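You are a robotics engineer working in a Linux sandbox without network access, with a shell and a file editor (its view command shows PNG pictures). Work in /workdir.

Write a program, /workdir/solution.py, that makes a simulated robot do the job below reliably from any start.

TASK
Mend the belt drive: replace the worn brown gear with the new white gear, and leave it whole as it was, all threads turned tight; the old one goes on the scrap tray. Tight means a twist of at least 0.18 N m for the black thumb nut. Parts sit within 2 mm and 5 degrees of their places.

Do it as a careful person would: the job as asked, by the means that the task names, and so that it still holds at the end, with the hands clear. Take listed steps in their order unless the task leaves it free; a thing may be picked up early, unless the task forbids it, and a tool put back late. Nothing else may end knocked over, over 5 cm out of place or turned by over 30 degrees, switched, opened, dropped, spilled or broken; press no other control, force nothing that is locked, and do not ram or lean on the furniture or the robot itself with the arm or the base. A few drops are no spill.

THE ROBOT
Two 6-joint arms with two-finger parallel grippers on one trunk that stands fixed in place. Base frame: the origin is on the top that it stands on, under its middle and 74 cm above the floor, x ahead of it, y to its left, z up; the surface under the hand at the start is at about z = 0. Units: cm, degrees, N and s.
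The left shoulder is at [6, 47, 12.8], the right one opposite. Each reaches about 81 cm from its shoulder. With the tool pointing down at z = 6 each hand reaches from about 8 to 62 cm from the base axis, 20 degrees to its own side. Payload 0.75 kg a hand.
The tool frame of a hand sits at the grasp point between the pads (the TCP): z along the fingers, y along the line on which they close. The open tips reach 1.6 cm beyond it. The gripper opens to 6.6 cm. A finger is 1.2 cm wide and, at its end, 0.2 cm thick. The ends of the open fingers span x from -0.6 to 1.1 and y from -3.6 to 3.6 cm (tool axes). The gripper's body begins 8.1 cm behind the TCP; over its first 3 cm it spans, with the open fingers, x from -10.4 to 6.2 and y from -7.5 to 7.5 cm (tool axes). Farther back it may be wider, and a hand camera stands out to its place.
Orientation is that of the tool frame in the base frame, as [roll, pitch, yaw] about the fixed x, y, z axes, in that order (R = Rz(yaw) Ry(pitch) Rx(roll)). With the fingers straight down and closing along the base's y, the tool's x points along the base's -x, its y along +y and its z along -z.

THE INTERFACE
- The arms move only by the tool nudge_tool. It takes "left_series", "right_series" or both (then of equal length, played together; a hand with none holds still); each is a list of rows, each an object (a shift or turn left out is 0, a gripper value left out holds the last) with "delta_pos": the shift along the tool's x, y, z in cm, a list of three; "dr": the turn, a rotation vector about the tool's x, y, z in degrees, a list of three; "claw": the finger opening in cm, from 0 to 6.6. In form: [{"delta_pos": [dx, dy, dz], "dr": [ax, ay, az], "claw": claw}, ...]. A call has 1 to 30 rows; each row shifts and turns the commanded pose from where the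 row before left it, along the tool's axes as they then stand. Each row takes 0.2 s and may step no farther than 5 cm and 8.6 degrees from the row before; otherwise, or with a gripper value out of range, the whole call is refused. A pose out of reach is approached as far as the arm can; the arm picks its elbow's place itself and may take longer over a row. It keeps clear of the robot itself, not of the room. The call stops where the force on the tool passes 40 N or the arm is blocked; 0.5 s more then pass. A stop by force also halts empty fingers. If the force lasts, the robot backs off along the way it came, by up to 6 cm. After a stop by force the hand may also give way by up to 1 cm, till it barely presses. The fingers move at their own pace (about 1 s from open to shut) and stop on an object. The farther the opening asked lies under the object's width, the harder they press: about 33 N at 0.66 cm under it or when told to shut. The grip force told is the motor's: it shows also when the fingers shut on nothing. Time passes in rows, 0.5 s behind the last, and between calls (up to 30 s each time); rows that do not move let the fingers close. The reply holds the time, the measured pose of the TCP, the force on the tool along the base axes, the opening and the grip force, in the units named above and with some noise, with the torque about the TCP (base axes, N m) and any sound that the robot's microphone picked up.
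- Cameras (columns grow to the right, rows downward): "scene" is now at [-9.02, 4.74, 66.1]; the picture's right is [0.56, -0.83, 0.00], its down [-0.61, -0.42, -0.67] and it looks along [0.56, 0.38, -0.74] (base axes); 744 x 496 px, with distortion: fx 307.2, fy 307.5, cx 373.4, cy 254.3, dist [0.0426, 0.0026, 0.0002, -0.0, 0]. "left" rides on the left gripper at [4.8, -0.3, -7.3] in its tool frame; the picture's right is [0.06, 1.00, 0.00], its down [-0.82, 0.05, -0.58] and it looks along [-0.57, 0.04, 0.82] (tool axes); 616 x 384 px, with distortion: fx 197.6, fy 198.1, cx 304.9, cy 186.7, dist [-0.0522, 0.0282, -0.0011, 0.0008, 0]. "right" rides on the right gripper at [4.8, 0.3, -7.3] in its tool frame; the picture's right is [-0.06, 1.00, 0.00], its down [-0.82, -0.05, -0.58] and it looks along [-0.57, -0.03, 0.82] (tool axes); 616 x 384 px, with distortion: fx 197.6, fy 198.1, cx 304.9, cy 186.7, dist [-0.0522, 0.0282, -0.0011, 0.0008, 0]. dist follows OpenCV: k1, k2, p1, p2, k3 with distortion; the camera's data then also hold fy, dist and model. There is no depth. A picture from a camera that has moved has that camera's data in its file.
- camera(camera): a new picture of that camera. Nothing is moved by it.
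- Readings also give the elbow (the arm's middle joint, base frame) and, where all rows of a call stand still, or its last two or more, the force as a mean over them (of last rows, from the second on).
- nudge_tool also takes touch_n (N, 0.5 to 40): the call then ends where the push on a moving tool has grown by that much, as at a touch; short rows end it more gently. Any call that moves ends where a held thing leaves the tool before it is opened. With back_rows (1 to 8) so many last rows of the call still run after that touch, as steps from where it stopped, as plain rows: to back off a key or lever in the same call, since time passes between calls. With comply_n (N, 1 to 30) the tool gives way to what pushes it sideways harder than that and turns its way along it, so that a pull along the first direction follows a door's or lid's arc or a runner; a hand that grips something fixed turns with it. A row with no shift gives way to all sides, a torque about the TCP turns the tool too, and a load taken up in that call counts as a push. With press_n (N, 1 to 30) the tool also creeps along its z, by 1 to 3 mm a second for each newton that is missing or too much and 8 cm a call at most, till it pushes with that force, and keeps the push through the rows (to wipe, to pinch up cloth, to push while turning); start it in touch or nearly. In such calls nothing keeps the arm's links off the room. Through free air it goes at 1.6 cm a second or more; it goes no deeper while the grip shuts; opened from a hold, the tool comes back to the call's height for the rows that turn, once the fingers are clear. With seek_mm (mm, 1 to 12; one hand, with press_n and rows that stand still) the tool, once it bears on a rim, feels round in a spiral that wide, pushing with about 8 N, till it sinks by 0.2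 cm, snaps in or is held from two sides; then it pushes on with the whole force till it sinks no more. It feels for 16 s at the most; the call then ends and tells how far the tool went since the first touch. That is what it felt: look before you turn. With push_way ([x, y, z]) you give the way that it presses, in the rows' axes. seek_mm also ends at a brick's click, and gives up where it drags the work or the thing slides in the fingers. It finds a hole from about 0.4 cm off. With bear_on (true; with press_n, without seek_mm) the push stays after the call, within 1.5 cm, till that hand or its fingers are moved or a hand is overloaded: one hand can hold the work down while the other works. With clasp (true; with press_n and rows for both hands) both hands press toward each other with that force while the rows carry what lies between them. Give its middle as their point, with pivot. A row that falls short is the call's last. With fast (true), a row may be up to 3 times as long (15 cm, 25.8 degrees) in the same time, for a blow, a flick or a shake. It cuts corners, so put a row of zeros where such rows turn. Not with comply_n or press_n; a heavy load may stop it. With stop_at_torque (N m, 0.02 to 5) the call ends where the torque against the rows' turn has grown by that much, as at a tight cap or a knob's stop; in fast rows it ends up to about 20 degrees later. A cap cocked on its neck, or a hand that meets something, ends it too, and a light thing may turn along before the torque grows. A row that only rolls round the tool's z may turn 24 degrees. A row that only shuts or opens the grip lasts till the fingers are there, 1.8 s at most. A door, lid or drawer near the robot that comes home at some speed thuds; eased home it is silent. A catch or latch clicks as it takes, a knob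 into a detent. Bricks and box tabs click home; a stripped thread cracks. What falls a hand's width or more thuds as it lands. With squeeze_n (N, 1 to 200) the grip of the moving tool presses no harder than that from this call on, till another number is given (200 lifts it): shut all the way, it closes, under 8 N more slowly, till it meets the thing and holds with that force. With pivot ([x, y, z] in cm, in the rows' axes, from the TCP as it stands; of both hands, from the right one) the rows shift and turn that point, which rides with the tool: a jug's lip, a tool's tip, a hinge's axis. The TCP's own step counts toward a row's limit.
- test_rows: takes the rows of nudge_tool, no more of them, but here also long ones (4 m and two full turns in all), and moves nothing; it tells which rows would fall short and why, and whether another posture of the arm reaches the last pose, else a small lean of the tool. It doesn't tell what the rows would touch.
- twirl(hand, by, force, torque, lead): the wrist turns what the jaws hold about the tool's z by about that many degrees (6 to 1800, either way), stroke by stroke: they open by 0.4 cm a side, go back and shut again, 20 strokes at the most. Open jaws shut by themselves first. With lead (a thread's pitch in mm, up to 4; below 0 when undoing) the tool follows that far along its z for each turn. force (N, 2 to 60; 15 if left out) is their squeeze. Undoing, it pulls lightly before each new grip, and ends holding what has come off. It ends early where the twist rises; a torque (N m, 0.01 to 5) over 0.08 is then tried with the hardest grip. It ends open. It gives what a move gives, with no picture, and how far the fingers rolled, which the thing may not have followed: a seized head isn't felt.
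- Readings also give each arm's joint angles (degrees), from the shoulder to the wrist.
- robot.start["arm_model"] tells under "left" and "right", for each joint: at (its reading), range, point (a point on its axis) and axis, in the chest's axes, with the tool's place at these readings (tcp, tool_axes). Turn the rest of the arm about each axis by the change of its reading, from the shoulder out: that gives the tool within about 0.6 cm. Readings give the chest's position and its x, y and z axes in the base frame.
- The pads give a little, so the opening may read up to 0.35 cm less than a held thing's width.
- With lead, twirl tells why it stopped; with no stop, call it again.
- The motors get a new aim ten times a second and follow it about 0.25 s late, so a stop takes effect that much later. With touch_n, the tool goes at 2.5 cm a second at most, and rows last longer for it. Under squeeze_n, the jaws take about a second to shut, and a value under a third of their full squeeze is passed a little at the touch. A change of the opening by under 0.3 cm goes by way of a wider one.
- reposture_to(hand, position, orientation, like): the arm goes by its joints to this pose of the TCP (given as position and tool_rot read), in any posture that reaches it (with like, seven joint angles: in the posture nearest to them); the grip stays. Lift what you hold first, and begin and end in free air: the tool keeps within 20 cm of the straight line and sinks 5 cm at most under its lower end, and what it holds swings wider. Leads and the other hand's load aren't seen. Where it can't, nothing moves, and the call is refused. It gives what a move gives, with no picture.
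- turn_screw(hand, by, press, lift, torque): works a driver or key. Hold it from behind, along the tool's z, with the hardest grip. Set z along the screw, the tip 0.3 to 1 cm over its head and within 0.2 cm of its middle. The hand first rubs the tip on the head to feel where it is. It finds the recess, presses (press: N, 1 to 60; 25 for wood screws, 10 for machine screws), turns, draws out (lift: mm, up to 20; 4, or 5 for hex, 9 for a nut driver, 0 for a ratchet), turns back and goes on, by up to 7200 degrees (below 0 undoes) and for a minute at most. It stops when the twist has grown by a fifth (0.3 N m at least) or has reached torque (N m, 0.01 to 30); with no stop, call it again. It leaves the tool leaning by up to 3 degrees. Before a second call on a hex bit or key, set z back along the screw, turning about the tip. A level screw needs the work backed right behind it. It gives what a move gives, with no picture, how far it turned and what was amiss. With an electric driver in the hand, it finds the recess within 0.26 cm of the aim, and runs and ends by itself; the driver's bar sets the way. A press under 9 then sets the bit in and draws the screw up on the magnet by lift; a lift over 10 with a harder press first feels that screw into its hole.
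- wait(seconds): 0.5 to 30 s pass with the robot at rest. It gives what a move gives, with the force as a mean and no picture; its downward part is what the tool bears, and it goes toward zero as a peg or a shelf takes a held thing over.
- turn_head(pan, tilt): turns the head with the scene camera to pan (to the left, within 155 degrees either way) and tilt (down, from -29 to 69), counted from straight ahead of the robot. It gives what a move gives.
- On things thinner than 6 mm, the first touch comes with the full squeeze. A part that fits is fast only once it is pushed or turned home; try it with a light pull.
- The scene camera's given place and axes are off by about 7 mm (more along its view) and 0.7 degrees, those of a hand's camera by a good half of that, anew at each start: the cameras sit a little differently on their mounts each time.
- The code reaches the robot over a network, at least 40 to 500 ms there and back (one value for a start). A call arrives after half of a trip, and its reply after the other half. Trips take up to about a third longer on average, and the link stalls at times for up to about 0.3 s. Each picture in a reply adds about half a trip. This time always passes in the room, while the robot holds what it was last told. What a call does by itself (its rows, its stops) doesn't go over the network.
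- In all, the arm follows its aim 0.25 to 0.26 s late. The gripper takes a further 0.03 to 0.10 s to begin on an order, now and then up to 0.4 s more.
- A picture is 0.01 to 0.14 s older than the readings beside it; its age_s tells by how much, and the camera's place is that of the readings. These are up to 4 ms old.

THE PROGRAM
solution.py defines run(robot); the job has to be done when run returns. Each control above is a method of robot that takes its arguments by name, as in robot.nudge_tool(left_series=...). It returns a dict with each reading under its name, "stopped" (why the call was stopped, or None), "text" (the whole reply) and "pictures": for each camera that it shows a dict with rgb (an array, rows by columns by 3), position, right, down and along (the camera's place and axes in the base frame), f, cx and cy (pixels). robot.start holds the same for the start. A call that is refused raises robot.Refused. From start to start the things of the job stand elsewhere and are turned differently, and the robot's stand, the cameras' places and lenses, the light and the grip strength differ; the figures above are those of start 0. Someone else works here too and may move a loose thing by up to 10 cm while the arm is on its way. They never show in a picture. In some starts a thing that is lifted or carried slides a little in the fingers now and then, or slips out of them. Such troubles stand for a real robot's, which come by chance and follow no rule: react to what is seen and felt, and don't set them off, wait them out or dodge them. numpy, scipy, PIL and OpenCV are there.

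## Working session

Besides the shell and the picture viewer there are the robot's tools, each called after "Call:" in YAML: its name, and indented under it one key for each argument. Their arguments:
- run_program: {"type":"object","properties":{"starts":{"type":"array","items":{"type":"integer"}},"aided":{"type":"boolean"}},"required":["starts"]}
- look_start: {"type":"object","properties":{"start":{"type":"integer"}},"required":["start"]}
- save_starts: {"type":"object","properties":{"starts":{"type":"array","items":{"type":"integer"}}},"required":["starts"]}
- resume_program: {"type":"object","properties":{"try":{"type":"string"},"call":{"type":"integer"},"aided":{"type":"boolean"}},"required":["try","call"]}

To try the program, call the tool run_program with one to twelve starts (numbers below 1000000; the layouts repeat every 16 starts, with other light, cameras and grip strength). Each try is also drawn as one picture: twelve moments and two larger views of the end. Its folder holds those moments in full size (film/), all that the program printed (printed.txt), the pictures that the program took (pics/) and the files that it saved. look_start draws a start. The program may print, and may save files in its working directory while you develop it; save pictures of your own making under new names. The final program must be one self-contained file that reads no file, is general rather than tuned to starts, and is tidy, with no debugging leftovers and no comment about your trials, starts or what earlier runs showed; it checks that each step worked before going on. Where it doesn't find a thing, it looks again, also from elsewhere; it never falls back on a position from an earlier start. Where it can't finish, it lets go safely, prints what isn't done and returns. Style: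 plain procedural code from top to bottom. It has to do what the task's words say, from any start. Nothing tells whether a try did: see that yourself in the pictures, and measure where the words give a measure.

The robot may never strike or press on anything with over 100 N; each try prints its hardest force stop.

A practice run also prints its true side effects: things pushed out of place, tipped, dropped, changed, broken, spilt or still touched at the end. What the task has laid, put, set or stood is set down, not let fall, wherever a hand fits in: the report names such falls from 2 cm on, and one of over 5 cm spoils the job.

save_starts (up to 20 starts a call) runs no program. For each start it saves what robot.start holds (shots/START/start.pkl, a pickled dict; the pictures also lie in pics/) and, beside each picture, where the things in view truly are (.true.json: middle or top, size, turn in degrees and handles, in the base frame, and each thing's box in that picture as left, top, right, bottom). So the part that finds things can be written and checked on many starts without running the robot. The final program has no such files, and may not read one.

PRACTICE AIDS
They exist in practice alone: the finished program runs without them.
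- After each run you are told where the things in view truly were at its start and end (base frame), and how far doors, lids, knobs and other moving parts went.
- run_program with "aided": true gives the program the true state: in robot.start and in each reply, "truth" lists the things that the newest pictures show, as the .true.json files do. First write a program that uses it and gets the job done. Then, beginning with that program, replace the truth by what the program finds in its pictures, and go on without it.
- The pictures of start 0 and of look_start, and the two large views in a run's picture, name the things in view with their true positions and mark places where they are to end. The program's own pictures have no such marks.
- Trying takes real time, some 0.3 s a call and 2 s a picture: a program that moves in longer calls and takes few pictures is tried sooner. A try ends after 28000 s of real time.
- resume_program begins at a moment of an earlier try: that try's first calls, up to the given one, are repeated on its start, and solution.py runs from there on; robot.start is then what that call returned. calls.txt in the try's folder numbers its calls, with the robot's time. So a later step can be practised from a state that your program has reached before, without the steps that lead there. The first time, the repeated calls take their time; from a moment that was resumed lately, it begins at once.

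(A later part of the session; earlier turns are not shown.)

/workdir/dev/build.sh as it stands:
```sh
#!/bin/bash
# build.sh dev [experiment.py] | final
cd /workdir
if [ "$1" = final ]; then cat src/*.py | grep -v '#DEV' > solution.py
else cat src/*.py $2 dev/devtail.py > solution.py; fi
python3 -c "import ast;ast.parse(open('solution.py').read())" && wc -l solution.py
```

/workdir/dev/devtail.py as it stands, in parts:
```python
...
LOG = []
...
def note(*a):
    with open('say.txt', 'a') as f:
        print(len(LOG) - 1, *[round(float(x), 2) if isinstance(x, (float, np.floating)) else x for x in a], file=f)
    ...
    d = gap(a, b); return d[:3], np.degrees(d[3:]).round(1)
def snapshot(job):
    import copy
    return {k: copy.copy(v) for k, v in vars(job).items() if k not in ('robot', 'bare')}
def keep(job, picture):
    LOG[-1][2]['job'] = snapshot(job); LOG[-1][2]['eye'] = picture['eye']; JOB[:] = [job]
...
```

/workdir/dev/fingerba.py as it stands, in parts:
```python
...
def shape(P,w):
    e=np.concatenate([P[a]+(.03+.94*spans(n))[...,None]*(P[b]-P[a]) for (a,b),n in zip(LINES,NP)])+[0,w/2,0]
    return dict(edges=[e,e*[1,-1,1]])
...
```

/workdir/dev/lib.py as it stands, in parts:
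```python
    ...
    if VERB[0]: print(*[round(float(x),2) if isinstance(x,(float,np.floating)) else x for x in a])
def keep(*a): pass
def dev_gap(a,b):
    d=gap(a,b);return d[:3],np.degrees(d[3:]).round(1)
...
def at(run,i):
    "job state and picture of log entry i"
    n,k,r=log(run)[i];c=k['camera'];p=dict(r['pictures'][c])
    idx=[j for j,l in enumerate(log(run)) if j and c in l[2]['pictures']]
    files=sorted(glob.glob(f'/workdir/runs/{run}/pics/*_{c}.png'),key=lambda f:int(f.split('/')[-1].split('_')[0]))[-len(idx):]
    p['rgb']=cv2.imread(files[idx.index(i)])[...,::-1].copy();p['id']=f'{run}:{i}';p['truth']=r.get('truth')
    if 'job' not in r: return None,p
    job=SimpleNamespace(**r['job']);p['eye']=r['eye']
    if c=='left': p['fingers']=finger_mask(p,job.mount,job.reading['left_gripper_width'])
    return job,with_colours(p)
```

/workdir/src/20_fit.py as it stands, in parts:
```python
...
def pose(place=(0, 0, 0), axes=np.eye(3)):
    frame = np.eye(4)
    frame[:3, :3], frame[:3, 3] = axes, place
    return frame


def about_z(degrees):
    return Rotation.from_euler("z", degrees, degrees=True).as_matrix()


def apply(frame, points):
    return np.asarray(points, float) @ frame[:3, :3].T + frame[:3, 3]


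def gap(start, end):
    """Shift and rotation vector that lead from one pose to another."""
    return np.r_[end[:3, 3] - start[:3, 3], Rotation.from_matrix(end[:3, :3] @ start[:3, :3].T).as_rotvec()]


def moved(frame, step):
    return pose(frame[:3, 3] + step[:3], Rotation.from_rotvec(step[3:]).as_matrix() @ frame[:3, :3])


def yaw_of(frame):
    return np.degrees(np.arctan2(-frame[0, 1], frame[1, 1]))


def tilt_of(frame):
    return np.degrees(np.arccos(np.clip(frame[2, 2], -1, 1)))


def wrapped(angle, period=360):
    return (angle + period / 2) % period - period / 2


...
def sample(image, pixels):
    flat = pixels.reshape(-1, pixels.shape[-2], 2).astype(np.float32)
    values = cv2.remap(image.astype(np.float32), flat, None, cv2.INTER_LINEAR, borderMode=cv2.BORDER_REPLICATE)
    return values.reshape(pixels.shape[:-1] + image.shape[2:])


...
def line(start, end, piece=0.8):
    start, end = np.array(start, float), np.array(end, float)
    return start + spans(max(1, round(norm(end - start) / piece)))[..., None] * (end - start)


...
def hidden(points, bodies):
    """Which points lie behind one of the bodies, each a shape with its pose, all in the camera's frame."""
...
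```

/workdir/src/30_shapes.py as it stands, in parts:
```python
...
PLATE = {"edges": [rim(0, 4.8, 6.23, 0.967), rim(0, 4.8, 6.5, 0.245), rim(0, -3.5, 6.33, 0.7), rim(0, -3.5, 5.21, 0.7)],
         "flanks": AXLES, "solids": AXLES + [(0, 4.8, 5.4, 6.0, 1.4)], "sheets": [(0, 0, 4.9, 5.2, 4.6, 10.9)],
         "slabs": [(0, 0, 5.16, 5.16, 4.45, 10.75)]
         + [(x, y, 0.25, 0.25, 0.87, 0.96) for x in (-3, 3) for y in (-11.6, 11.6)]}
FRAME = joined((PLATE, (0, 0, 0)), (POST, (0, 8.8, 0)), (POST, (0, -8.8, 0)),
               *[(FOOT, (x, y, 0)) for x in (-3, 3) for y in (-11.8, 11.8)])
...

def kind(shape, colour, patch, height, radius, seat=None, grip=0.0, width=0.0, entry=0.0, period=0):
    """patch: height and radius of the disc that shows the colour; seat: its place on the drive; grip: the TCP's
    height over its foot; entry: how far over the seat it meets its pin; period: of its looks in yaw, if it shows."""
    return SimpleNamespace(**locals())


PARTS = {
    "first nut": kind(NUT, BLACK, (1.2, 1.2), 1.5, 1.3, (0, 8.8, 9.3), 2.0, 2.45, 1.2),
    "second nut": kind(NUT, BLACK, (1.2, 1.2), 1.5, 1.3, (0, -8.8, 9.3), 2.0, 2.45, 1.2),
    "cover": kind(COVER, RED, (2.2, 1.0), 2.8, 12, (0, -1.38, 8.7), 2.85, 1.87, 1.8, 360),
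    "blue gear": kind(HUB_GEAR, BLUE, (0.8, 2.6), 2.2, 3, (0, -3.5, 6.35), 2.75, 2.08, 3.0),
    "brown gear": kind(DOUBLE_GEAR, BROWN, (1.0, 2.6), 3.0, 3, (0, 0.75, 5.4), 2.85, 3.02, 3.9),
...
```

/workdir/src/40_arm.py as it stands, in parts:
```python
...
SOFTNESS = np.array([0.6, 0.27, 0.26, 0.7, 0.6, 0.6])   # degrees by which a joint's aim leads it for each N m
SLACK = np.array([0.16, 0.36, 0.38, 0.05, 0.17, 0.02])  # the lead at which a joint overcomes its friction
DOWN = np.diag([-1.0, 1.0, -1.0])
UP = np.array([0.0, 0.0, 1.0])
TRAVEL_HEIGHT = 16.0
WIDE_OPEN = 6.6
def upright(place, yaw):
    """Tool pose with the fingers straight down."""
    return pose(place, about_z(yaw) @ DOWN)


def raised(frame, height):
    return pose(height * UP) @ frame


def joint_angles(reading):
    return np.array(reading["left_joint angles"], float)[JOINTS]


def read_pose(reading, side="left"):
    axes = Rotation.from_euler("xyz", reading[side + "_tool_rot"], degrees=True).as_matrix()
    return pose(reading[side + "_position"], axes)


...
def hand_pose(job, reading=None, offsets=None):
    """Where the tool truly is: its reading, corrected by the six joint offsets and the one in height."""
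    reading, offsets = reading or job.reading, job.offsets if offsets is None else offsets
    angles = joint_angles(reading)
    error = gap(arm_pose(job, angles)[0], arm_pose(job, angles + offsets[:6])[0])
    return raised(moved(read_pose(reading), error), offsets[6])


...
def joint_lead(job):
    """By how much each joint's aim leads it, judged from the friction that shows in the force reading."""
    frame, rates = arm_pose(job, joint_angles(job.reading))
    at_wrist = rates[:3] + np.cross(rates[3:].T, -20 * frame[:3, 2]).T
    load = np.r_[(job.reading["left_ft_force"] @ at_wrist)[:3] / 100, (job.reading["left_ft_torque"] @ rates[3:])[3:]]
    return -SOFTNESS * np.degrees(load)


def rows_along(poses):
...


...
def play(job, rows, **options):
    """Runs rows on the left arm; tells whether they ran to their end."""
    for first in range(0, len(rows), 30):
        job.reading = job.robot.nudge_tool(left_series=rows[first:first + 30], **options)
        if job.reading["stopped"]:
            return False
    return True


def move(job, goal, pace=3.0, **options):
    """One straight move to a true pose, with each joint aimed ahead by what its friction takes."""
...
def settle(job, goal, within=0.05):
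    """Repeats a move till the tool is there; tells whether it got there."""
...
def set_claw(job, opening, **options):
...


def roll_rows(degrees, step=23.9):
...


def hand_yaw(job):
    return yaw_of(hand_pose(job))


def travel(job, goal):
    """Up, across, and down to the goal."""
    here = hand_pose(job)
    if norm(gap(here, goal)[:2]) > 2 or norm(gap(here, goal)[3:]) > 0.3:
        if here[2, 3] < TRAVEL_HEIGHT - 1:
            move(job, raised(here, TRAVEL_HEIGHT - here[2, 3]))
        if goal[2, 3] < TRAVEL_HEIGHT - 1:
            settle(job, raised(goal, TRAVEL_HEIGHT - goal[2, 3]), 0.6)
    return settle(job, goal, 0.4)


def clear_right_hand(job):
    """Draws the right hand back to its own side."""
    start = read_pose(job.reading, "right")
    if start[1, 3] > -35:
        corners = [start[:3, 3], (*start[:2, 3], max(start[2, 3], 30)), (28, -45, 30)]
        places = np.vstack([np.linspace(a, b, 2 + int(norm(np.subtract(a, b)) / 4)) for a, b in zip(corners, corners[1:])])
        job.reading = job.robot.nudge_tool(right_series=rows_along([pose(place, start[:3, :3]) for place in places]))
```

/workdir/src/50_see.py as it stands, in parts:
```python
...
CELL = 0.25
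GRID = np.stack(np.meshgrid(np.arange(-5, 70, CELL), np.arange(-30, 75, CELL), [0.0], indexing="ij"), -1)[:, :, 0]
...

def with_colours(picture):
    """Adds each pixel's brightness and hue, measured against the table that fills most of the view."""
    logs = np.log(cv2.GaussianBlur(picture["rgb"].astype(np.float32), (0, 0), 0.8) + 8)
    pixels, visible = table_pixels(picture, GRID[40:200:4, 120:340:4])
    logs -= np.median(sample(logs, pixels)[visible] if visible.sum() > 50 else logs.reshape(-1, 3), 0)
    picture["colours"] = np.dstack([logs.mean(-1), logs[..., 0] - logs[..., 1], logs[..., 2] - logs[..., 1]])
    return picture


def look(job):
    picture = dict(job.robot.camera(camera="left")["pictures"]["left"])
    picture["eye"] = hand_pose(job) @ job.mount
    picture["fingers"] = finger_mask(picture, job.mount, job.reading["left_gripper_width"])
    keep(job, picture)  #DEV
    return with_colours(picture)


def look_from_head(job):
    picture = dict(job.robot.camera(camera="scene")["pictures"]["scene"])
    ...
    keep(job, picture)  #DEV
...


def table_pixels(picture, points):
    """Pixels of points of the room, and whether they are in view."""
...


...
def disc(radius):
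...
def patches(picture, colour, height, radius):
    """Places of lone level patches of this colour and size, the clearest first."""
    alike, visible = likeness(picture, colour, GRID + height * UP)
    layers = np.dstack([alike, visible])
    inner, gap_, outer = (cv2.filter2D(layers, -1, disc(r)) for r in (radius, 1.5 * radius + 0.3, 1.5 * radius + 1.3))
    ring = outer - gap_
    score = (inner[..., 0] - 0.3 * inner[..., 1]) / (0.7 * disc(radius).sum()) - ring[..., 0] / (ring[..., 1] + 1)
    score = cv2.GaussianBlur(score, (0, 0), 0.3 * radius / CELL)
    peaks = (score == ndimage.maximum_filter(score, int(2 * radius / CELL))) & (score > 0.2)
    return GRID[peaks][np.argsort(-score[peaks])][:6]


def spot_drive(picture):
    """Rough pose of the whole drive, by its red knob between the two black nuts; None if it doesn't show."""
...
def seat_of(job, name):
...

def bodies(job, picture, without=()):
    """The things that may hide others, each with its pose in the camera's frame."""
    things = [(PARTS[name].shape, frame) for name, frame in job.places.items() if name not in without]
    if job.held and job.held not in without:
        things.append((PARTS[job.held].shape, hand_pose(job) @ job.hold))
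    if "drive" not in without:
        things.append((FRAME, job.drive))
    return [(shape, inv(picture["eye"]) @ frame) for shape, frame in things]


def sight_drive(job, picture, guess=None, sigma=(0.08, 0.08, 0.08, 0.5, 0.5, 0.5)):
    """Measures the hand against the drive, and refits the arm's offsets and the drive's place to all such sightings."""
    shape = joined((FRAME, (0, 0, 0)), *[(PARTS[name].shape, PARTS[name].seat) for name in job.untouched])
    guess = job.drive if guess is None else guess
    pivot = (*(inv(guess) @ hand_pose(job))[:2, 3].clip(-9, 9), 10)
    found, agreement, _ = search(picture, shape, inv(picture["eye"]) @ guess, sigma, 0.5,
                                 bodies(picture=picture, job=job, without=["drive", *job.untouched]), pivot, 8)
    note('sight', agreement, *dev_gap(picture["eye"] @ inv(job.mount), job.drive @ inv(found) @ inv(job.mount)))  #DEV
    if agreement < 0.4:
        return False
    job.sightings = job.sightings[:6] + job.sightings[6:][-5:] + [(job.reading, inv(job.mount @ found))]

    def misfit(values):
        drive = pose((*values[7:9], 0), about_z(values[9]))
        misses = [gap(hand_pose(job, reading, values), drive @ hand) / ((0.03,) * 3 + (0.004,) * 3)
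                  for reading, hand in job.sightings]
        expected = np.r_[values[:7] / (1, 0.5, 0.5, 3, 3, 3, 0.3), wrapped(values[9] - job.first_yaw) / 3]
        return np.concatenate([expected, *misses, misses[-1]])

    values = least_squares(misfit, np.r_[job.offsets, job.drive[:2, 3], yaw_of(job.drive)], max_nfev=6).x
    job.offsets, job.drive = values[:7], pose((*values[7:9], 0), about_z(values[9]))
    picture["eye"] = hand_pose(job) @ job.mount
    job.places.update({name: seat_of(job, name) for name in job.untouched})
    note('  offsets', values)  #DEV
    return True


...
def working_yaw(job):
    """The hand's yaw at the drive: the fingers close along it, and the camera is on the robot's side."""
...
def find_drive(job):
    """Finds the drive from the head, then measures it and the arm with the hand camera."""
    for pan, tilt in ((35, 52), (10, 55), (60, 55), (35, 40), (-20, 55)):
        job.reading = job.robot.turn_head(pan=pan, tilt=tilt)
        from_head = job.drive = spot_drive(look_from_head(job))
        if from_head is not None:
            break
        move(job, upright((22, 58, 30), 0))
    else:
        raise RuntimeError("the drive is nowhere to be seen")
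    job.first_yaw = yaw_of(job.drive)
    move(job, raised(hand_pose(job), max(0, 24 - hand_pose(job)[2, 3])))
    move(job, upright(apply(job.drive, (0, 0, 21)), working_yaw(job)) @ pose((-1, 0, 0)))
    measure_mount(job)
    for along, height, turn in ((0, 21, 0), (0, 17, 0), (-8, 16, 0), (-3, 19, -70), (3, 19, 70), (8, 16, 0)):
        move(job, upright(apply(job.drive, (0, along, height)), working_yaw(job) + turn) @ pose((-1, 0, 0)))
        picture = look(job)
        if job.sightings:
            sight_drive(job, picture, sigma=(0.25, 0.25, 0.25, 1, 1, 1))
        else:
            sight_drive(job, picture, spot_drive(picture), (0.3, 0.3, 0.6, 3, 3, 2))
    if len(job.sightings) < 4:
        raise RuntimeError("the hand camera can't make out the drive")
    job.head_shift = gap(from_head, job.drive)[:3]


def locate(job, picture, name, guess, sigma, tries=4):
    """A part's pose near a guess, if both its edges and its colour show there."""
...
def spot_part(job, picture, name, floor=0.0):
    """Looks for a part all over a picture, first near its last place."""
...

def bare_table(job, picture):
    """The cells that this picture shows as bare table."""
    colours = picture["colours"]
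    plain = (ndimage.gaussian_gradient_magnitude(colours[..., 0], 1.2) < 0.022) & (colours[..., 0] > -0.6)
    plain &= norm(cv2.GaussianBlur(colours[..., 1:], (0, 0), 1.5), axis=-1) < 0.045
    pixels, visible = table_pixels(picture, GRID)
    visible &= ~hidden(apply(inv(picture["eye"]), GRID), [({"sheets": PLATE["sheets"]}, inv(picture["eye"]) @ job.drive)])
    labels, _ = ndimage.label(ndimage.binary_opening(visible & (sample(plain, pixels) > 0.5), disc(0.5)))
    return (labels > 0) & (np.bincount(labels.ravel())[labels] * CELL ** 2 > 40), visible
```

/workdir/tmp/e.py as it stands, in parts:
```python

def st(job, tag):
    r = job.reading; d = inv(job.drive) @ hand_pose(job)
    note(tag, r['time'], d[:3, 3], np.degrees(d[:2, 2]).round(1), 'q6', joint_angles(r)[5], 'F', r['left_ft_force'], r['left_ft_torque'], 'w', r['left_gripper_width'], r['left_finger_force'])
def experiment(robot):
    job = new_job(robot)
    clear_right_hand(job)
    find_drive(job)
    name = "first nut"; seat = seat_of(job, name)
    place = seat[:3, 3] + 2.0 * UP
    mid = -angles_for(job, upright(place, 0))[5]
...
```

```bash
cd /workdir && python3 - <<'E'
import re
def sub(f,a,b):
    s=open(f).read(); assert a in s,(f,a); open(f,'w').write(s.replace(a,b))
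f='src/40_arm.py'
sub(f,'''    return -SOFTNESS * np.degrees(load)
''','''    lead = -SOFTNESS * np.degrees(load)
    return 0.3 * lead + 0.7 * np.clip(lead, -1.6 * SLACK, 1.6 * SLACK)
''')
sub(f,'''DOWN = np.diag''','''SHOULDER = np.array([6.0, 47.0, 12.8])
DOWN = np.diag''')
sub(f,'''def joint_angles(''','''def bearing(frame):
    """Direction from the shoulder, which is the hand's yaw there with the wrist unrolled."""
    return np.degrees(np.arctan2(frame[1, 3] - SHOULDER[1], frame[0, 3] - SHOULDER[0]))


def leaned(goal, degrees):
    """The tool pose with its fingers swung away from the shoulder."""
    return moved(goal, np.r_[0, 0, 0, about_z(bearing(goal)) @ (0, -np.radians(degrees), 0)])


def lean_needed(goal, back=0.0):
    """How far the tool has to lean to reach a pose, or to point at it from so far back."""
    return next((lean for lean in range(0, 60, 3)
                 if norm(apply(leaned(goal, lean), (0, 0, -20 - back)) - SHOULDER) < 57), 60)


def joint_angles(''')
s=open(f).read()
s=s[:s.index('def hand_yaw')]+'''def travel(job, goal):
    """Up, across, and down to the goal."""
    here = hand_pose(job)
    if norm(gap(here, goal)[:2]) > 1.5 or norm(gap(here, goal)[3:]) > 0.3:
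        height = max(TRAVEL_HEIGHT, here[2, 3], goal[2, 3])
        for end in (here, goal):
            above = raised(end, height - end[2, 3])
            if end[2, 3] < height - 1 and not settle(job, leaned(above, lean_needed(above)), 0.8):
                raise RuntimeError("the hand was held up on its way")
    if not settle(job, goal, 0.3):
        raise RuntimeError("the hand can't get to its place")


def clear_right_hand(job):
    """Draws the right hand back to its own side."""
    start = read_pose(job.reading, "right")
    if start[1, 3] > -35:
        above = np.maximum(start[:3, 3], (-np.inf, -np.inf, 20))
        places = np.vstack([np.linspace(start[:3, 3], above, 6), np.linspace(above, (27, -45, above[2]), 22)])
        job.reading = job.robot.nudge_tool(right_series=rows_along([pose(place, start[:3, :3]) for place in places]))
        if job.reading["right_position"][1] > -35:
            raise RuntimeError("the right hand stays in the way")
'''
s=s.replace('''        if job.reading["stopped"]:
            return False
''','''        if job.held:
            job.places[job.held] = hand_pose(job) @ job.hold
            if "left the tool" in (job.reading["stopped"] or "") or job.reading["left_gripper_width"] < 0.6:
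                job.held = None
                raise RuntimeError("it slipped out of the fingers")
        if job.reading["stopped"]:
            return False
''')
open(f,'w').write(s)

f='src/50_see.py'
sub(f,'''    if job.held and job.held not in without:
        things.append((PARTS[job.held].shape, hand_pose(job) @ job.hold))
''','')
s=open(f).read()
a=s.index('def bodies(');b=s.index('def sight_drive')
s=s[:a]+'''def things(job, without):
    """Shape and pose of the drive and of the parts."""
    parts = [(PARTS[name].shape, frame) for name, frame in job.places.items() if name not in without]
    return parts if "drive" in without else parts + [(FRAME, job.drive)]


def bodies(job, picture, without):
    return [(shape, inv(picture["eye"]) @ frame) for shape, frame in things(job, without)]


'''+s[b:]
s=s.replace('bodies(picture=picture, job=job, without=["drive", *job.untouched])','bodies(job, picture, ["drive", *job.untouched])')
s=s.replace('inner, gap_, outer','inner, middle, outer').replace('outer - gap_','outer - middle')
s=s.replace('''    keep(job, picture)  #DEV
    return with_colours(picture)
''','''    keep(job, picture)  #DEV
    add_colours(picture)
    mark_bare_table(job, picture)
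    return picture
''').replace('def with_colours','def add_colours').replace('''logs[..., 2] - logs[..., 1]])
    return picture
''','''logs[..., 2] - logs[..., 1]])
''')
a=s.index('def bare_table')
s=s[:a]+'''def mark_bare_table(job, picture):
    """Notes the cells that this picture shows as bare table."""
    if not job.sightings:
        return
    colours, from_eye = picture["colours"], inv(picture["eye"])
    plain = (ndimage.gaussian_gradient_magnitude(colours[..., 0], 1.2) < 0.022) & (colours[..., 0] > -0.6)
    plain &= norm(cv2.GaussianBlur(colours[..., 1:], (0, 0), 1.5), axis=-1) < 0.045
    pixels, visible = table_pixels(picture, GRID)
    visible &= ~hidden(apply(from_eye, GRID), [({"sheets": PLATE["sheets"]}, from_eye @ job.drive)])
    labels, _ = ndimage.label(ndimage.binary_opening(visible & (sample(plain, pixels) > 0.5), disc(0.5)))
    job.bare |= (labels > 0) & (np.bincount(labels.ravel())[labels] * CELL ** 2 > 40)
'''
s=s.replace('''        from_head = job.drive = spot_drive(look_from_head(job))
''','''        overview = look_from_head(job)
        from_head = job.drive = spot_drive(overview)
''').replace('''    job.head_shift = gap(from_head, job.drive)[:3]
''','''    job.head_shift = gap(from_head, job.drive)[:3]
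    mark_bare_table(job, {**overview, "eye": pose(job.head_shift) @ overview["eye"]})
''')
open(f,'w').write(s)

f='src/30_shapes.py'
s=open(f).read()
s=s.replace('width=0.0, entry=0.0, period=0):','width=0.0, entry=0.0, thread=0.0, period=0):')
s=s.replace('2.0, 2.45, 1.2)','2.0, 2.45, 1.2, thread=0.57)').replace('1.8, 360)','1.8, period=360)')
s+='''# Points on the outside of the half open hand: its fingers, their rail, and the two cameras.
HAND = np.concatenate([line(start, end, 1.5).reshape(-1, 3)[::2] * (1, side, 1) for side in (1, -1) for start, end in [
    ((0.9, 2.4, 1.7), (2.4, 5, -4)), ((-0.2, 2.4, 1.7), (-2.4, 5, -4)), ((0, 5, -4), (0, 6, -8)),
    ((2.5, 0, -8.1), (2.5, 7.5, -8.1)), ((-2.5, 0, -8.1), (-2.5, 7.5, -8.1)),
    ((2.5, 1, -8), (6.4, 1, -7)), ((-2.5, 2.2, -8.1), (-10.6, 2.2, -8.1))]])
'''
open(f,'w').write(s)
E
cat > src/55_room.py <<'E'


# ---------------------------------------------------------------- finding room

def distance_to(shape, frame, points):
    """How far points are from a shape, taken as solid down to the table."""
    local = apply(inv(frame), points)
    blocks = [(norm(local[..., :2] - (x, y), axis=-1) - radius, top) for x, y, _, top, radius in shape.get("solids", ())]
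    blocks += [((abs(local[..., :2] - (x, y)) - half).max(-1), top) for x, y, _, top, *half in shape.get("slabs", ())]
    return np.min([np.maximum(beside, local[..., 2] - top) for beside, top in blocks], 0)


def room_at(job, points, without):
    return np.min([distance_to(shape, frame, points) for shape, frame in things(job, without)], 0)


def on_grid(values, points):
    cells = (points[..., :2] - GRID[0, 0, :2]) / CELL
    return ndimage.map_coordinates(values, np.moveaxis(cells, -1, 0), order=0, mode="nearest")


def clearances(job, goals, name):
    """The room round the hand at each pose. Whatever is neither bare table nor a known thing counts as tall."""
    unknown = ndimage.distance_transform_edt(~job.bare & (room_at(job, GRID, []) > 2)) * CELL
    points = np.array([apply(goal, HAND) for goal in goals])
    from_unknown = np.maximum(1 + points[..., 2] / 10 - on_grid(unknown, points), points[..., 2] - 28)
    return np.minimum(room_at(job, points, [name]), from_unknown).min(1)


def roomiest(job, goals, name):
    """Of several tool poses, one in reach that has room and little roll of the wrist."""
    rolls = np.array([abs(wrapped(yaw_of(goal) - bearing(goal))) for goal in goals])
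    leans = np.array([180 - tilt_of(goal) for goal in goals])
    too_far = np.array([lean_needed(raised(goal, 3)) for goal in goals])
    room = clearances(job, goals, name)
    best = np.argmax(np.minimum(room, 1.5) - 0.003 * rolls - 0.03 * leans - too_far - 10 * (rolls > 168))
    note('roomiest', name, room[best], 'roll', rolls[best], 'lean', leans[best], too_far[best])  #DEV
    return goals[best]


def free_place(job, name):
    """A pose on the bare table for a part, near its seat and well away from everything else."""
    free = ndimage.distance_transform_edt(job.bare & (room_at(job, GRID, [name]) > 0)) * CELL
    places = GRID[::4, ::4].reshape(-1, 3)
    places = places[abs(norm((places - SHOULDER)[:, :2], axis=1) - 35) < 13]
    spine = line((0, -6.5, 0), (0, 9.3, 0), 4).reshape(-1, 3) if name == "cover" else np.zeros((1, 3))
    choices = []
    for turn in (0, -45, 45, -90):
        axes = about_z(yaw_of(job.drive) + turn)
        margin = on_grid(free, places[:, None] + spine @ axes.T).min(1) - PARTS[name].radius
        merit = np.minimum(margin, 6) - 0.1 * norm(places - seat_of(job, name)[:3, 3], axis=1) - 0.02 * abs(turn)
        choices.append((merit.max(), margin[merit.argmax()], pose(places[merit.argmax()], axes)))
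    _, margin, place = max(choices, key=lambda choice: choice[0])
    note('free_place', name, place[:2, 3], yaw_of(place), margin); dev_map(job, name, place)  #DEV
    if margin < 1.5:
        raise RuntimeError("there is no free place on the table")
    return place
E
cat > src/60_job.py <<'E'


# ---------------------------------------------------------------- finding and taking a part

def look_down_on(job, place, name):
    """A picture of a place on the table, from as low as is safe."""
    views = []
    for height in (TRAVEL_HEIGHT, 23, 32):
        target = upright((*place[:2], 0), bearing(pose(place)))
        lean = lean_needed(target, 1.1 * height)
        views.append(leaned(target, lean) @ pose((0, 0, -height / np.cos(np.radians(lean)))))
    roomy = clearances(job, views, name) > 0.5
    travel(job, views[np.argmax(roomy) if roomy.any() else -1])
    return look(job)


def places_to_look(job, name):
    """Where a part last was, where the head sees its colour, and all round the drive."""
    part = PARTS[name]
    if name in job.places:
        yield job.places[name][:3, 3]
    for place in patches(look_from_head(job), part.colour, *part.patch)[:2]:
        if norm(place - job.drive[:3, 3]) < 45:
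            yield place
    for step in ((8, 0, 0), (-12, 0, 0), (-8, 20, 0), (8, 22, 0), (-12, -16, 0), (6, -16, 0)):
        yield job.drive[:3, 3] + step


def find_part(job, name):
    set_claw(job, WIDE_OPEN)
    for place in places_to_look(job, name):
        found = spot_part(job, look_down_on(job, place, name), name)
        if found is not None:
            job.places[name] = found
            return
    raise RuntimeError(f"the {name} is nowhere to be seen")


def on_its_pin(job, name):
    return name in job.places and norm(gap(seat_of(job, name), job.places[name])[:2]) < 0.6


def height_on_pin(job, name):
    """Measures by camera how far over its seat a part is."""
    seat, part = seat_of(job, name), PARTS[name]
    picture = look(job)
    for height in (min(gap(seat, job.places[name])[2], part.entry), part.thread, 0.8, 2.0):
        found = locate(job, picture, name, raised(seat, height), (0.05, 0.05, 0.15, 1.5, 1.5, 0.5))
        if found is not None:
            job.places[name] = found
            return gap(seat, found)[2]
    del job.places[name]
    raise RuntimeError("it isn't on its pin")


def grip_pose(job, name, yaw, lean=0):
    return leaned(upright(apply(job.places[name], (0, 0, PARTS[name].grip + 0.007 * lean)), yaw), lean)


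def grip(job, name, goal, squeeze=200):
    """Shuts the fingers on a part that is between them."""
    settle(job, goal, 0.08)
    if abs(set_claw(job, 0, squeeze_n=squeeze) - PARTS[name].width) > 0.4:
        set_claw(job, PARTS[name].width + 1.3)
        raise RuntimeError("the fingers missed it")
    st(job, 'grip')  #DEV


def release(job, name):
    """Eases the push, and opens the fingers a little."""
    job.held = None
    move(job, hand_pose(job))
    set_claw(job, PARTS[name].width + 1.3)
    st(job, 'released')  #DEV


def reach_round(job, name, lean=0):
    """Takes a close look at a part, and lowers the open fingers round it; returns the pose to grip it in."""
    part, place = PARTS[name], job.places[name]
    yaws = yaw_of(place) + np.array([0, 180]) if part.period else bearing(place) + np.arange(-165, 166, 15)
    goals = [] if lean else [grip_pose(job, name, yaw) for yaw in ([working_yaw(job)] if on_its_pin(job, name) else yaws)]
    if not part.period:
        goals += [grip_pose(job, name, bearing(place), degrees) for degrees in ([lean] if lean else [12, 24, 36])]
    goal = roomiest(job, goals, name)
    travel(job, raised(goal, 3.5))
    set_claw(job, part.width + 1.3)
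    picture = look(job)
    if on_its_pin(job, name):
        sight_drive(job, picture)
    found = locate(job, picture, name, job.places[name], (0.25, 0.25, 0.03, 0.5, 0.5, 1.5))
    if name in job.untouched:
        job.untouched.remove(name)
    if found is None:
        if on_its_pin(job, name):
            height_on_pin(job, name)
        raise RuntimeError("it isn't where it was")
    job.places[name] = found
    goal = pose(found[:3, 3], about_z(yaw_of(found) - yaw_of(place))) @ pose(-place[:3, 3]) @ goal
    settle(job, raised(goal, 2.6), 0.15)
    if not move(job, raised(goal, 0.2), 1.0, touch_n=22):
        raise RuntimeError("the fingers met something on the way down")
    return goal


def measure_hold(job, picture):
    """Measures how the held part sits in the fingers."""
    found = locate(job, picture, job.held, hand_pose(job) @ job.hold, (0.15, 0.04, 0.15, 1.5, 4, 1.5), 20)
    if found is None:
        raise RuntimeError("it doesn't show between the fingers")
    job.hold = inv(hand_pose(job)) @ found
    note('hold', job.hold[:3, 3], np.degrees(job.hold[:2, 2]), yaw_of(job.hold))  #DEV


def roll_back_to(job, name, roll):
    """Turns the open fingers back round a nut; returns the pose to grip it in again."""
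    play(job, roll_rows(joint_angles(job.reading)[5] - roll))
    height_on_pin(job, name)
    seat = seat_of(job, name)
    return upright((*seat[:2, 3], job.places[name][2, 3] + PARTS[name].grip), bearing(seat) + roll)


def unscrew(job, name):
    """Turns a nut stroke by stroke till a light pull lifts it."""
    for _ in range(14):
        grip(job, name, roll_back_to(job, name, -160))
        play(job, roll_rows(-320))
        here = hand_pose(job)
        st(job, 'rolled')  #DEV
        move(job, raised(here, 0.35))
        st(job, 'pull')  #DEV
        if gap(here, hand_pose(job))[2] > 0.18:
            return
        release(job, name)
    raise RuntimeError("it doesn't come off its thread")


def take(job, name, lean=0):
    """Gets a part into the hand, from its pin or from the table."""
    if job.held == name:
        return
    part, from_pin = PARTS[name], on_its_pin(job, name)
    if not from_pin:
        find_part(job, name)
    goal = reach_round(job, name, lean)
    if from_pin and part.thread:
        unscrew(job, name)
        job.hold = inv(upright(part.grip * UP, 0))
    else:
        grip(job, name, goal)
        place = job.places[name]
        job.hold = inv(goal) @ pose(place[:3, 3], about_z(yaw_of(place if part.period else goal)))
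    job.held = name
    if not move(job, raised(hand_pose(job), part.entry + 1 if from_pin else 2), 0.5):
        release(job, name)
        raise RuntimeError("it sticks")
    st(job, 'lifted')  #DEV
    measure_hold(job, look(job))


# ---------------------------------------------------------------- putting a part down or on

def holding_at(job, place, yaw=None):
    """The tool pose that brings the held part to a place; a round part may be given any yaw."""
    if not PARTS[job.held].period:
        place = pose(place[:3, 3], about_z(yaw))
    return place @ inv(job.hold)


def lower(job, goal):
    """Feels its way down in short steps; returns how far over the goal the hand came to rest."""
    height, stalls = gap(goal, hand_pose(job))[2], 0
    while height > -0.8 and stalls < (1 if height < 0.1 else 2):
        went = move(job, raised(goal, height - 0.28))
        before, height = height, gap(goal, hand_pose(job))[2]
        stalls = 0 if went and before - height > 0.08 else stalls + 1
        note('  lower', gap(goal, hand_pose(job))[:3], job.reading['left_ft_force'], job.reading['left_ft_torque'])  #DEV
    return height


def set_down(job, place):
    """Sets the held part down on a level place, and checks that it stands there."""
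    name = job.held
    goal = roomiest(job, [holding_at(job, place, bearing(place) + roll) for roll in range(-150, 151, 30)], name)
    yaw = yaw_of(goal @ job.hold)
    travel(job, raised(goal, 3.5))
    measure_hold(job, look(job))
    goal = holding_at(job, place, yaw)
    if not move(job, raised(goal, 0.6), 1.0, touch_n=22) or lower(job, goal) > 0.45:
        job.bare &= norm(GRID - place[:3, 3], axis=-1) > 4
        move(job, raised(goal, 4))
        raise RuntimeError("something lies in its way")
    release(job, name)
    move(job, raised(hand_pose(job), 3.5), 1.0)
    found = locate(job, look(job), name, goal @ job.hold, (0.25, 0.25, 0.1, 1, 1, 1.5))
    if found is None:
        raise RuntimeError("it isn't where it was set down")
    job.places[name] = found


def slide_on(job):
    """Lowers the held part over its pin, down to its seat or to the start of its thread."""
    name, part, yaw = job.held, PARTS[job.held], working_yaw(job)
    for attempt in range(6):
        travel(job, raised(holding_at(job, seat_of(job, name), yaw), part.entry + 1.2))
        picture = look(job)
        sight_drive(job, picture)
        measure_hold(job, picture)
        rest = raised(seat_of(job, name), part.thread)
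        settle(job, raised(holding_at(job, seat_of(job, name), yaw), part.entry + 0.25))
        for twist in (0, 5, 10, 3, -4, -9) if "gear" in name else (0, 0):
            height = lower(job, holding_at(job, rest, yaw + twist))
            if not 0.15 < height < part.entry - part.thread - 0.3:
                break
        note('slide_on', name, attempt, twist, height)  #DEV
        if height < 0.25:
            release(job, name)
            return
        move(job, raised(hand_pose(job), part.entry - part.thread + 1 - height), 0.5)
        yaw += 4
    raise RuntimeError("it doesn't go onto its pin")


def screw_down(job, name):
    """Runs a nut down with a light grip till it meets the cover."""
    goal = roll_back_to(job, name, 160)
    for _ in range(14):
        near = gap(seat_of(job, name), job.places[name])[2] < 0.14
        grip(job, name, goal, 10)
        stopped = not play(job, roll_rows(320, 10.9 if near else 23.9), stop_at_torque=0.08)
        st(job, 'rolled')  #DEV
        release(job, name)
        move(job, upright(goal[:3, 3] + 0.1 * UP, yaw_of(hand_pose(job))))
        goal = roll_back_to(job, name, 160)
        if stopped and gap(seat_of(job, name), job.places[name])[2] < 0.12:
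            return goal
    raise RuntimeError("it doesn't run down its thread")


def tighten(job, name, goal):
    """Twists a seated nut with the hardest grip, in small steps, till it is well tight."""
    grip(job, name, goal)
    twists = []
    while len(twists) < 12 and max(twists, default=0) < 0.32:
        play(job, roll_rows(2))
        twists.append(job.reading["left_ft_torque"][2])
        st(job, 'twist')  #DEV
    release(job, name)
    return max(twists) > 0.26


# ---------------------------------------------------------------- the steps of the job

def lay_aside(job, name):
    look_from_head(job)
    take(job, name)
    set_down(job, free_place(job, name))


def scrap(job, name):
    floor = raised(job.places["tray"], 0.4)
    take(job, name, lean_needed(upright(floor[:3, 3] + 6.5 * UP, 0)))
    set_down(job, floor)


def mount(job, name):
    take(job, name)
    slide_on(job)
    if PARTS[name].thread:
        if not any(tighten(job, name, screw_down(job, name)) for _ in range(3)):
            raise RuntimeError("it doesn't get tight")
    move(job, raised(hand_pose(job), 3.5), 1.0)
    if height_on_pin(job, name) > 0.15 or tilt_of(job.places[name]) > 3:
        raise RuntimeError("it doesn't sit on its seat")


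STEPS = [(find_part, "tray"), (find_part, "white gear"),
         (lay_aside, "first nut"), (lay_aside, "second nut"), (lay_aside, "cover"), (lay_aside, "blue gear"),
         (scrap, "brown gear"),
         (mount, "white gear"), (mount, "blue gear"), (mount, "cover"), (mount, "second nut"), (mount, "first nut")]
E
cat > src/90_run.py <<'E'


def new_job(robot):
    start = robot.start
    return SimpleNamespace(
        robot=robot, reading=start, arm=start["arm_model"]["left"],
        chest=pose(start["chest position"], np.transpose(start["chest axes"])),
        offsets=np.zeros(7), mount=None, head_shift=np.zeros(3), drive=None, first_yaw=0.0, sightings=[],
        untouched=["first nut", "second nut", "cover", "blue gear", "brown gear"], places={}, held=None, hold=None,
        bare=np.zeros(GRID.shape[:2], bool))


def persist(job, step, name):
    """Does one step, and begins it again after a setback."""
    for tries_left in (3, 2, 1, 0):
        try:
            note('=====', step.__name__, name, job.reading['time'])  #DEV
            return step(job, name)
        except RuntimeError as setback:
            note('SETBACK', name, setback)  #DEV
            print(f"{name}: {setback}")
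            if not tries_left:
                raise


def run(robot):
    job = new_job(robot)
    clear_right_hand(job)
    find_drive(job)
    for step, name in STEPS:
        persist(job, step, name)
    move(job, raised(hand_pose(job), 8))
    look(job)  #DEV
E
sed -i 's/"cover": kind(COVER, RED, (2.2, 1.0), 2.8, 12,/"cover": kind(COVER, RED, (2.2, 1.0), 2.8, 3.3,/' src/30_shapes.py
python3 - <<'E'
f='/workdir/dev/devtail.py';s=open(f).read()
s=s.replace("def snapshot(job):","""def st(job, tag):
    r = job.reading; d = inv(job.drive) @ hand_pose(job)
    note(tag, r['time'], d[:3, 3], np.degrees(d[:2, 2]).round(1), 'q6', joint_angles(r)[5], 'F', r['left_ft_force'], r['left_ft_torque'], 'w', r['left_gripper_width'], r['left_finger_force'])
def dev_map(job, name, place):
    im = np.dstack([job.bare * 200, job.bare * 200, job.bare * 200]).astype(np.uint8)
    im[room_at(job, GRID, [name]) < 0, 2] = 255
    im[distance_to(PARTS[name].shape, place, GRID) < 0] = (0, 200, 0)
    cv2.imwrite(f'map_{len(LOG):04d}.png', im[::-1, ::-1])
def snapshot(job):""")
open(f,'w').write(s)
f='/workdir/dev/lib.py';s=open(f).read()
s=s.replace("def keep(*a): pass","def keep(*a): pass\nst=dev_map=keep").replace("    return job,with_colours(p)","    add_colours(p);job.bare=np.zeros(GRID.shape[:2],bool)\n    return job,p")
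open(f,'w').write(s)
E
dev/build.sh dev
```

```text
1104 solution.py
```

Call:
run_program:
  starts: [0,8,11]
  aided: true

```text
start 0: the program crashed; ended at 376 s after 298 calls; force stops 0; side effects: drive worn is still touched; drive worn does not stay where it was left; picture: runs/008_start0/film.png
truly, at the start (base frame, cm): white gear middle [37.6, 30.7, 1.5], turned -112.0 degrees; blue gear middle [29.5, 23.5, 7.5], turned -90.0 degrees; gear cover middle [29.5, 27.0, 10.1], turned -90.0 degrees; black thumb nut middle [29.5, 35.8, 10.0], turned -90.0 degrees; black thumb nut middle [29.5, 18.2, 10.0], turned -90.0 degrees; worn brown gear middle [29.5, 27.8, 6.9], turned -90.0 degrees; scrap tray top [31.5, 0.0, 0.4], turned -93.0 degrees; feeder leaflet middle [57.4, -54.0, 13.3], turned -90.0 degrees; drive leaflet middle [56.4, 27.8, 13.3], turned -86.0 degrees; green sensor middle [26.5, -19.5, 2.8], turned -90.0 degrees; sensor stand middle [26.5, -19.5, 0.9], turned -90.0 degrees
truly, at the end (base frame, cm): white gear middle [37.6, 30.7, 1.5], turned -112.0 degrees; blue gear middle [17.2, 5.0, 1.1], turned -121.0 degrees; gear cover middle [7.5, 20.4, 1.4], turned -90.0 degrees; black thumb nut middle [29.3, 47.2, 0.8], turned -145.0 degrees; black thumb nut middle [17.4, 18.0, 0.8], turned 86.0 degrees; worn brown gear middle [31.7, -0.2, 5.3], turned -153.0 degrees; scrap tray top [31.5, 0.0, 0.4], turned -93.0 degrees; scrap tray middle [31.5, 0.0, 1.1], turned -93.0 degrees; green sensor middle [26.5, -19.5, 2.8], turned -90.0 degrees; sensor stand middle [26.5, -19.5, 0.9], turned -90.0 degrees; orange bridge middle [11.0, -8.0, 1.1], turned -86.0 degrees; blue pusher middle [5.0, -24.0, 2.5], turned -98.0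 degrees; feeder leaflet middle [57.4, -54.0, 13.3], turned -90.0 degrees; drive leaflet middle [56.4, 27.8, 13.3], turned -86.0 degrees
brown gear: it doesn't show between the fingers
brown gear: it doesn't show between the fingers
brown gear: it doesn't show between the fingers
brown gear: it doesn't show between the fingers
calls 299 pics 54 cpu 18
Traceback (most recent call last):
  File "solution.py", line 1099, in run
    _run(Wrap(robot))
    ~~~~^^^^^^^^^^^^^
  File "solution.py", line 1054, in run
    persist(job, step, name)
    ~~~~~~~^^^^^^^^^^^^^^^^^
  File "solution.py", line 1041, in persist
    return step(job, name)
  File "solution.py", line 1006, in scrap
    set_down(job, floor)
    ~~~~~~~~^^^^^^^^^^^^
  File "solution.py", line 930, in set_down
    measure_hold(job, look(job))
    ~~~~~~~~~~~~^^^^^^^^^^^^^^^^
  File "solution.py", line 853, in measure_hold
    raise RuntimeError("it doesn't show between the fingers")
RuntimeError: it doesn't show between the fingers

start 8: the program crashed; ended at 391 s after 289 calls; force stops 0; side effects: drive worn is still touched; picture: runs/008_start8/film.png
truly, at the start (base frame, cm): white gear middle [11.7, 32.9, 1.5], turned -100.0 degrees; blue gear middle [29.5, 13.5, 7.5], turned -90.0 degrees; gear cover middle [29.5, 17.0, 10.1], turned -90.0 degrees; black thumb nut middle [29.5, 25.8, 10.0], turned -90.0 degrees; black thumb nut middle [29.5, 8.2, 10.0], turned -90.0 degrees; worn brown gear middle [29.5, 17.8, 6.9], turned -90.0 degrees; scrap tray top [31.5, -10.0, 0.4], turned -93.0 degrees; green sensor middle [26.5, -29.5, 2.8], turned -90.0 degrees; drive leaflet middle [51.0, 20.5, 13.3], turned -88.0 degrees; sensor stand middle [26.5, -29.5, 0.9], turned -90.0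 degrees; feeder leaflet middle [57.4, -64.0, 13.3], turned -90.0 degrees
truly, at the end (base frame, cm): white gear middle [11.7, 32.9, 1.5], turned -100.0 degrees; blue gear middle [17.9, 22.8, 1.1], turned -95.0 degrees; gear cover middle [7.8, 18.8, 1.4], turned -45.0 degrees; black thumb nut middle [18.0, 3.8, 0.8], turned 168.0 degrees; worn brown gear middle [31.4, -10.0, 5.1], turned -105.0 degrees; scrap tray top [31.5, -10.0, 0.4], turned -93.0 degrees; scrap tray middle [31.5, -10.0, 1.1], turned -93.0 degrees; green sensor middle [26.5, -29.5, 2.8], turned -90.0 degrees; sensor stand middle [26.5, -29.5, 0.9], turned -90.0 degrees; orange bridge middle [11.0, -18.0, 1.1], turned -86.0 degrees; drive leaflet middle [51.0, 20.5, 13.3], turned -88.0 degrees; blue pusher middle [5.0, -34.0, 2.5], turned -98.0 degrees; feeder leaflet middle [57.4, -64.0, 13.3], turned -90.0 degrees
brown gear: it doesn't show between the fingers
brown gear: it doesn't show between the fingers
brown gear: it doesn't show between the fingers
brown gear: it doesn't show between the fingers
calls 290 pics 52 cpu 17
Traceback (most recent call last):
  File "solution.py", line 1099, in run
    _run(Wrap(robot))
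    ~~~~^^^^^^^^^^^^^
  File "solution.py", line 1054, in run
    persist(job, step, name)
    ~~~~~~~^^^^^^^^^^^^^^^^^
  File "solution.py", line 1041, in persist
    return step(job, name)
  File "solution.py", line 1006, in scrap
    set_down(job, floor)
    ~~~~~~~~^^^^^^^^^^^^
  File "solution.py", line 930, in set_down
    measure_hold(job, look(job))
    ~~~~~~~~~~~~^^^^^^^^^^^^^^^^
  File "solution.py", line 853, in measure_hold
    raise RuntimeError("it doesn't show between the fingers")
RuntimeError: it doesn't show between the fingers

start 11: the program crashed; ended at 400 s after 295 calls; force stops 0; side effects: drive worn is still touched; drive worn does not stay where it was left; picture: runs/008_start11/film.png
truly, at the start (base frame, cm): white gear middle [49.7, 20.2, 1.5], turned -49.0 degrees; blue gear middle [39.5, 13.5, 7.5], turned -90.0 degrees; gear cover middle [39.5, 17.0, 10.1], turned -90.0 degrees; black thumb nut middle [39.5, 25.8, 10.0], turned -90.0 degrees; black thumb nut middle [39.5, 8.2, 10.0], turned -90.0 degrees; worn brown gear middle [39.5, 17.8, 6.9], turned -90.0 degrees; scrap tray top [41.5, -10.0, 0.4], turned -93.0 degrees; scrap tray middle [41.5, -10.0, 1.1], turned -93.0 degrees; orange bridge middle [21.0, -18.0, 1.1], turned -86.0 degrees; green sensor middle [36.5, -29.5, 2.8], turned -90.0 degrees; sensor stand middle [36.5, -29.5, 0.9], turned -90.0 degrees; blue pusher middle [15.0, -34.0, 2.5], turned -98.0 degrees; drive leaflet middle [65.5, 15.8, 13.3], turned -89.0 degrees
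truly, at the end (base frame, cm): white gear middle [49.7, 20.2, 1.5], turned -49.0 degrees; blue gear middle [18.9, 4.1, 1.1], turned -114.0 degrees; gear cover middle [25.9, 27.6, 1.4], turned -90.0 degrees; black thumb nut middle [28.0, 9.2, 0.8], turned 174.0 degrees; worn brown gear middle [41.4, -10.2, 5.4], turned -107.0 degrees; scrap tray top [41.5, -10.0, 0.4], turned -93.0 degrees; scrap tray middle [41.5, -10.0, 1.1], turned -93.0 degrees; green sensor middle [36.5, -29.5, 2.8], turned -90.0 degrees; sensor stand middle [36.5, -29.5, 0.9], turned -90.0 degrees; orange bridge middle [21.0, -18.0, 1.1], turned -86.0 degrees; blue pusher middle [15.0, -34.0, 2.5], turned -98.0 degrees; drive leaflet middle [65.5, 15.8, 13.3], turned -89.0 degrees
brown gear: it doesn't show between the fingers
brown gear: it doesn't show between the fingers
brown gear: it doesn't show between the fingers
brown gear: it doesn't show between the fingers
calls 296 pics 53 cpu 18
Traceback (most recent call last):
  File "solution.py", line 1099, in run
    _run(Wrap(robot))
    ~~~~^^^^^^^^^^^^^
  File "solution.py", line 1054, in run
    persist(job, step, name)
    ~~~~~~~^^^^^^^^^^^^^^^^^
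  File "solution.py", line 1041, in persist
    return step(job, name)
  File "solution.py", line 1006, in scrap
    set_down(job, floor)
    ~~~~~~~~^^^^^^^^^^^^
  File "solution.py", line 930, in set_down
    measure_hold(job, look(job))
    ~~~~~~~~~~~~^^^^^^^^^^^^^^^^
  File "solution.py", line 853, in measure_hold
    raise RuntimeError("it doesn't show between the fingers")
RuntimeError: it doesn't show between the fingers
```

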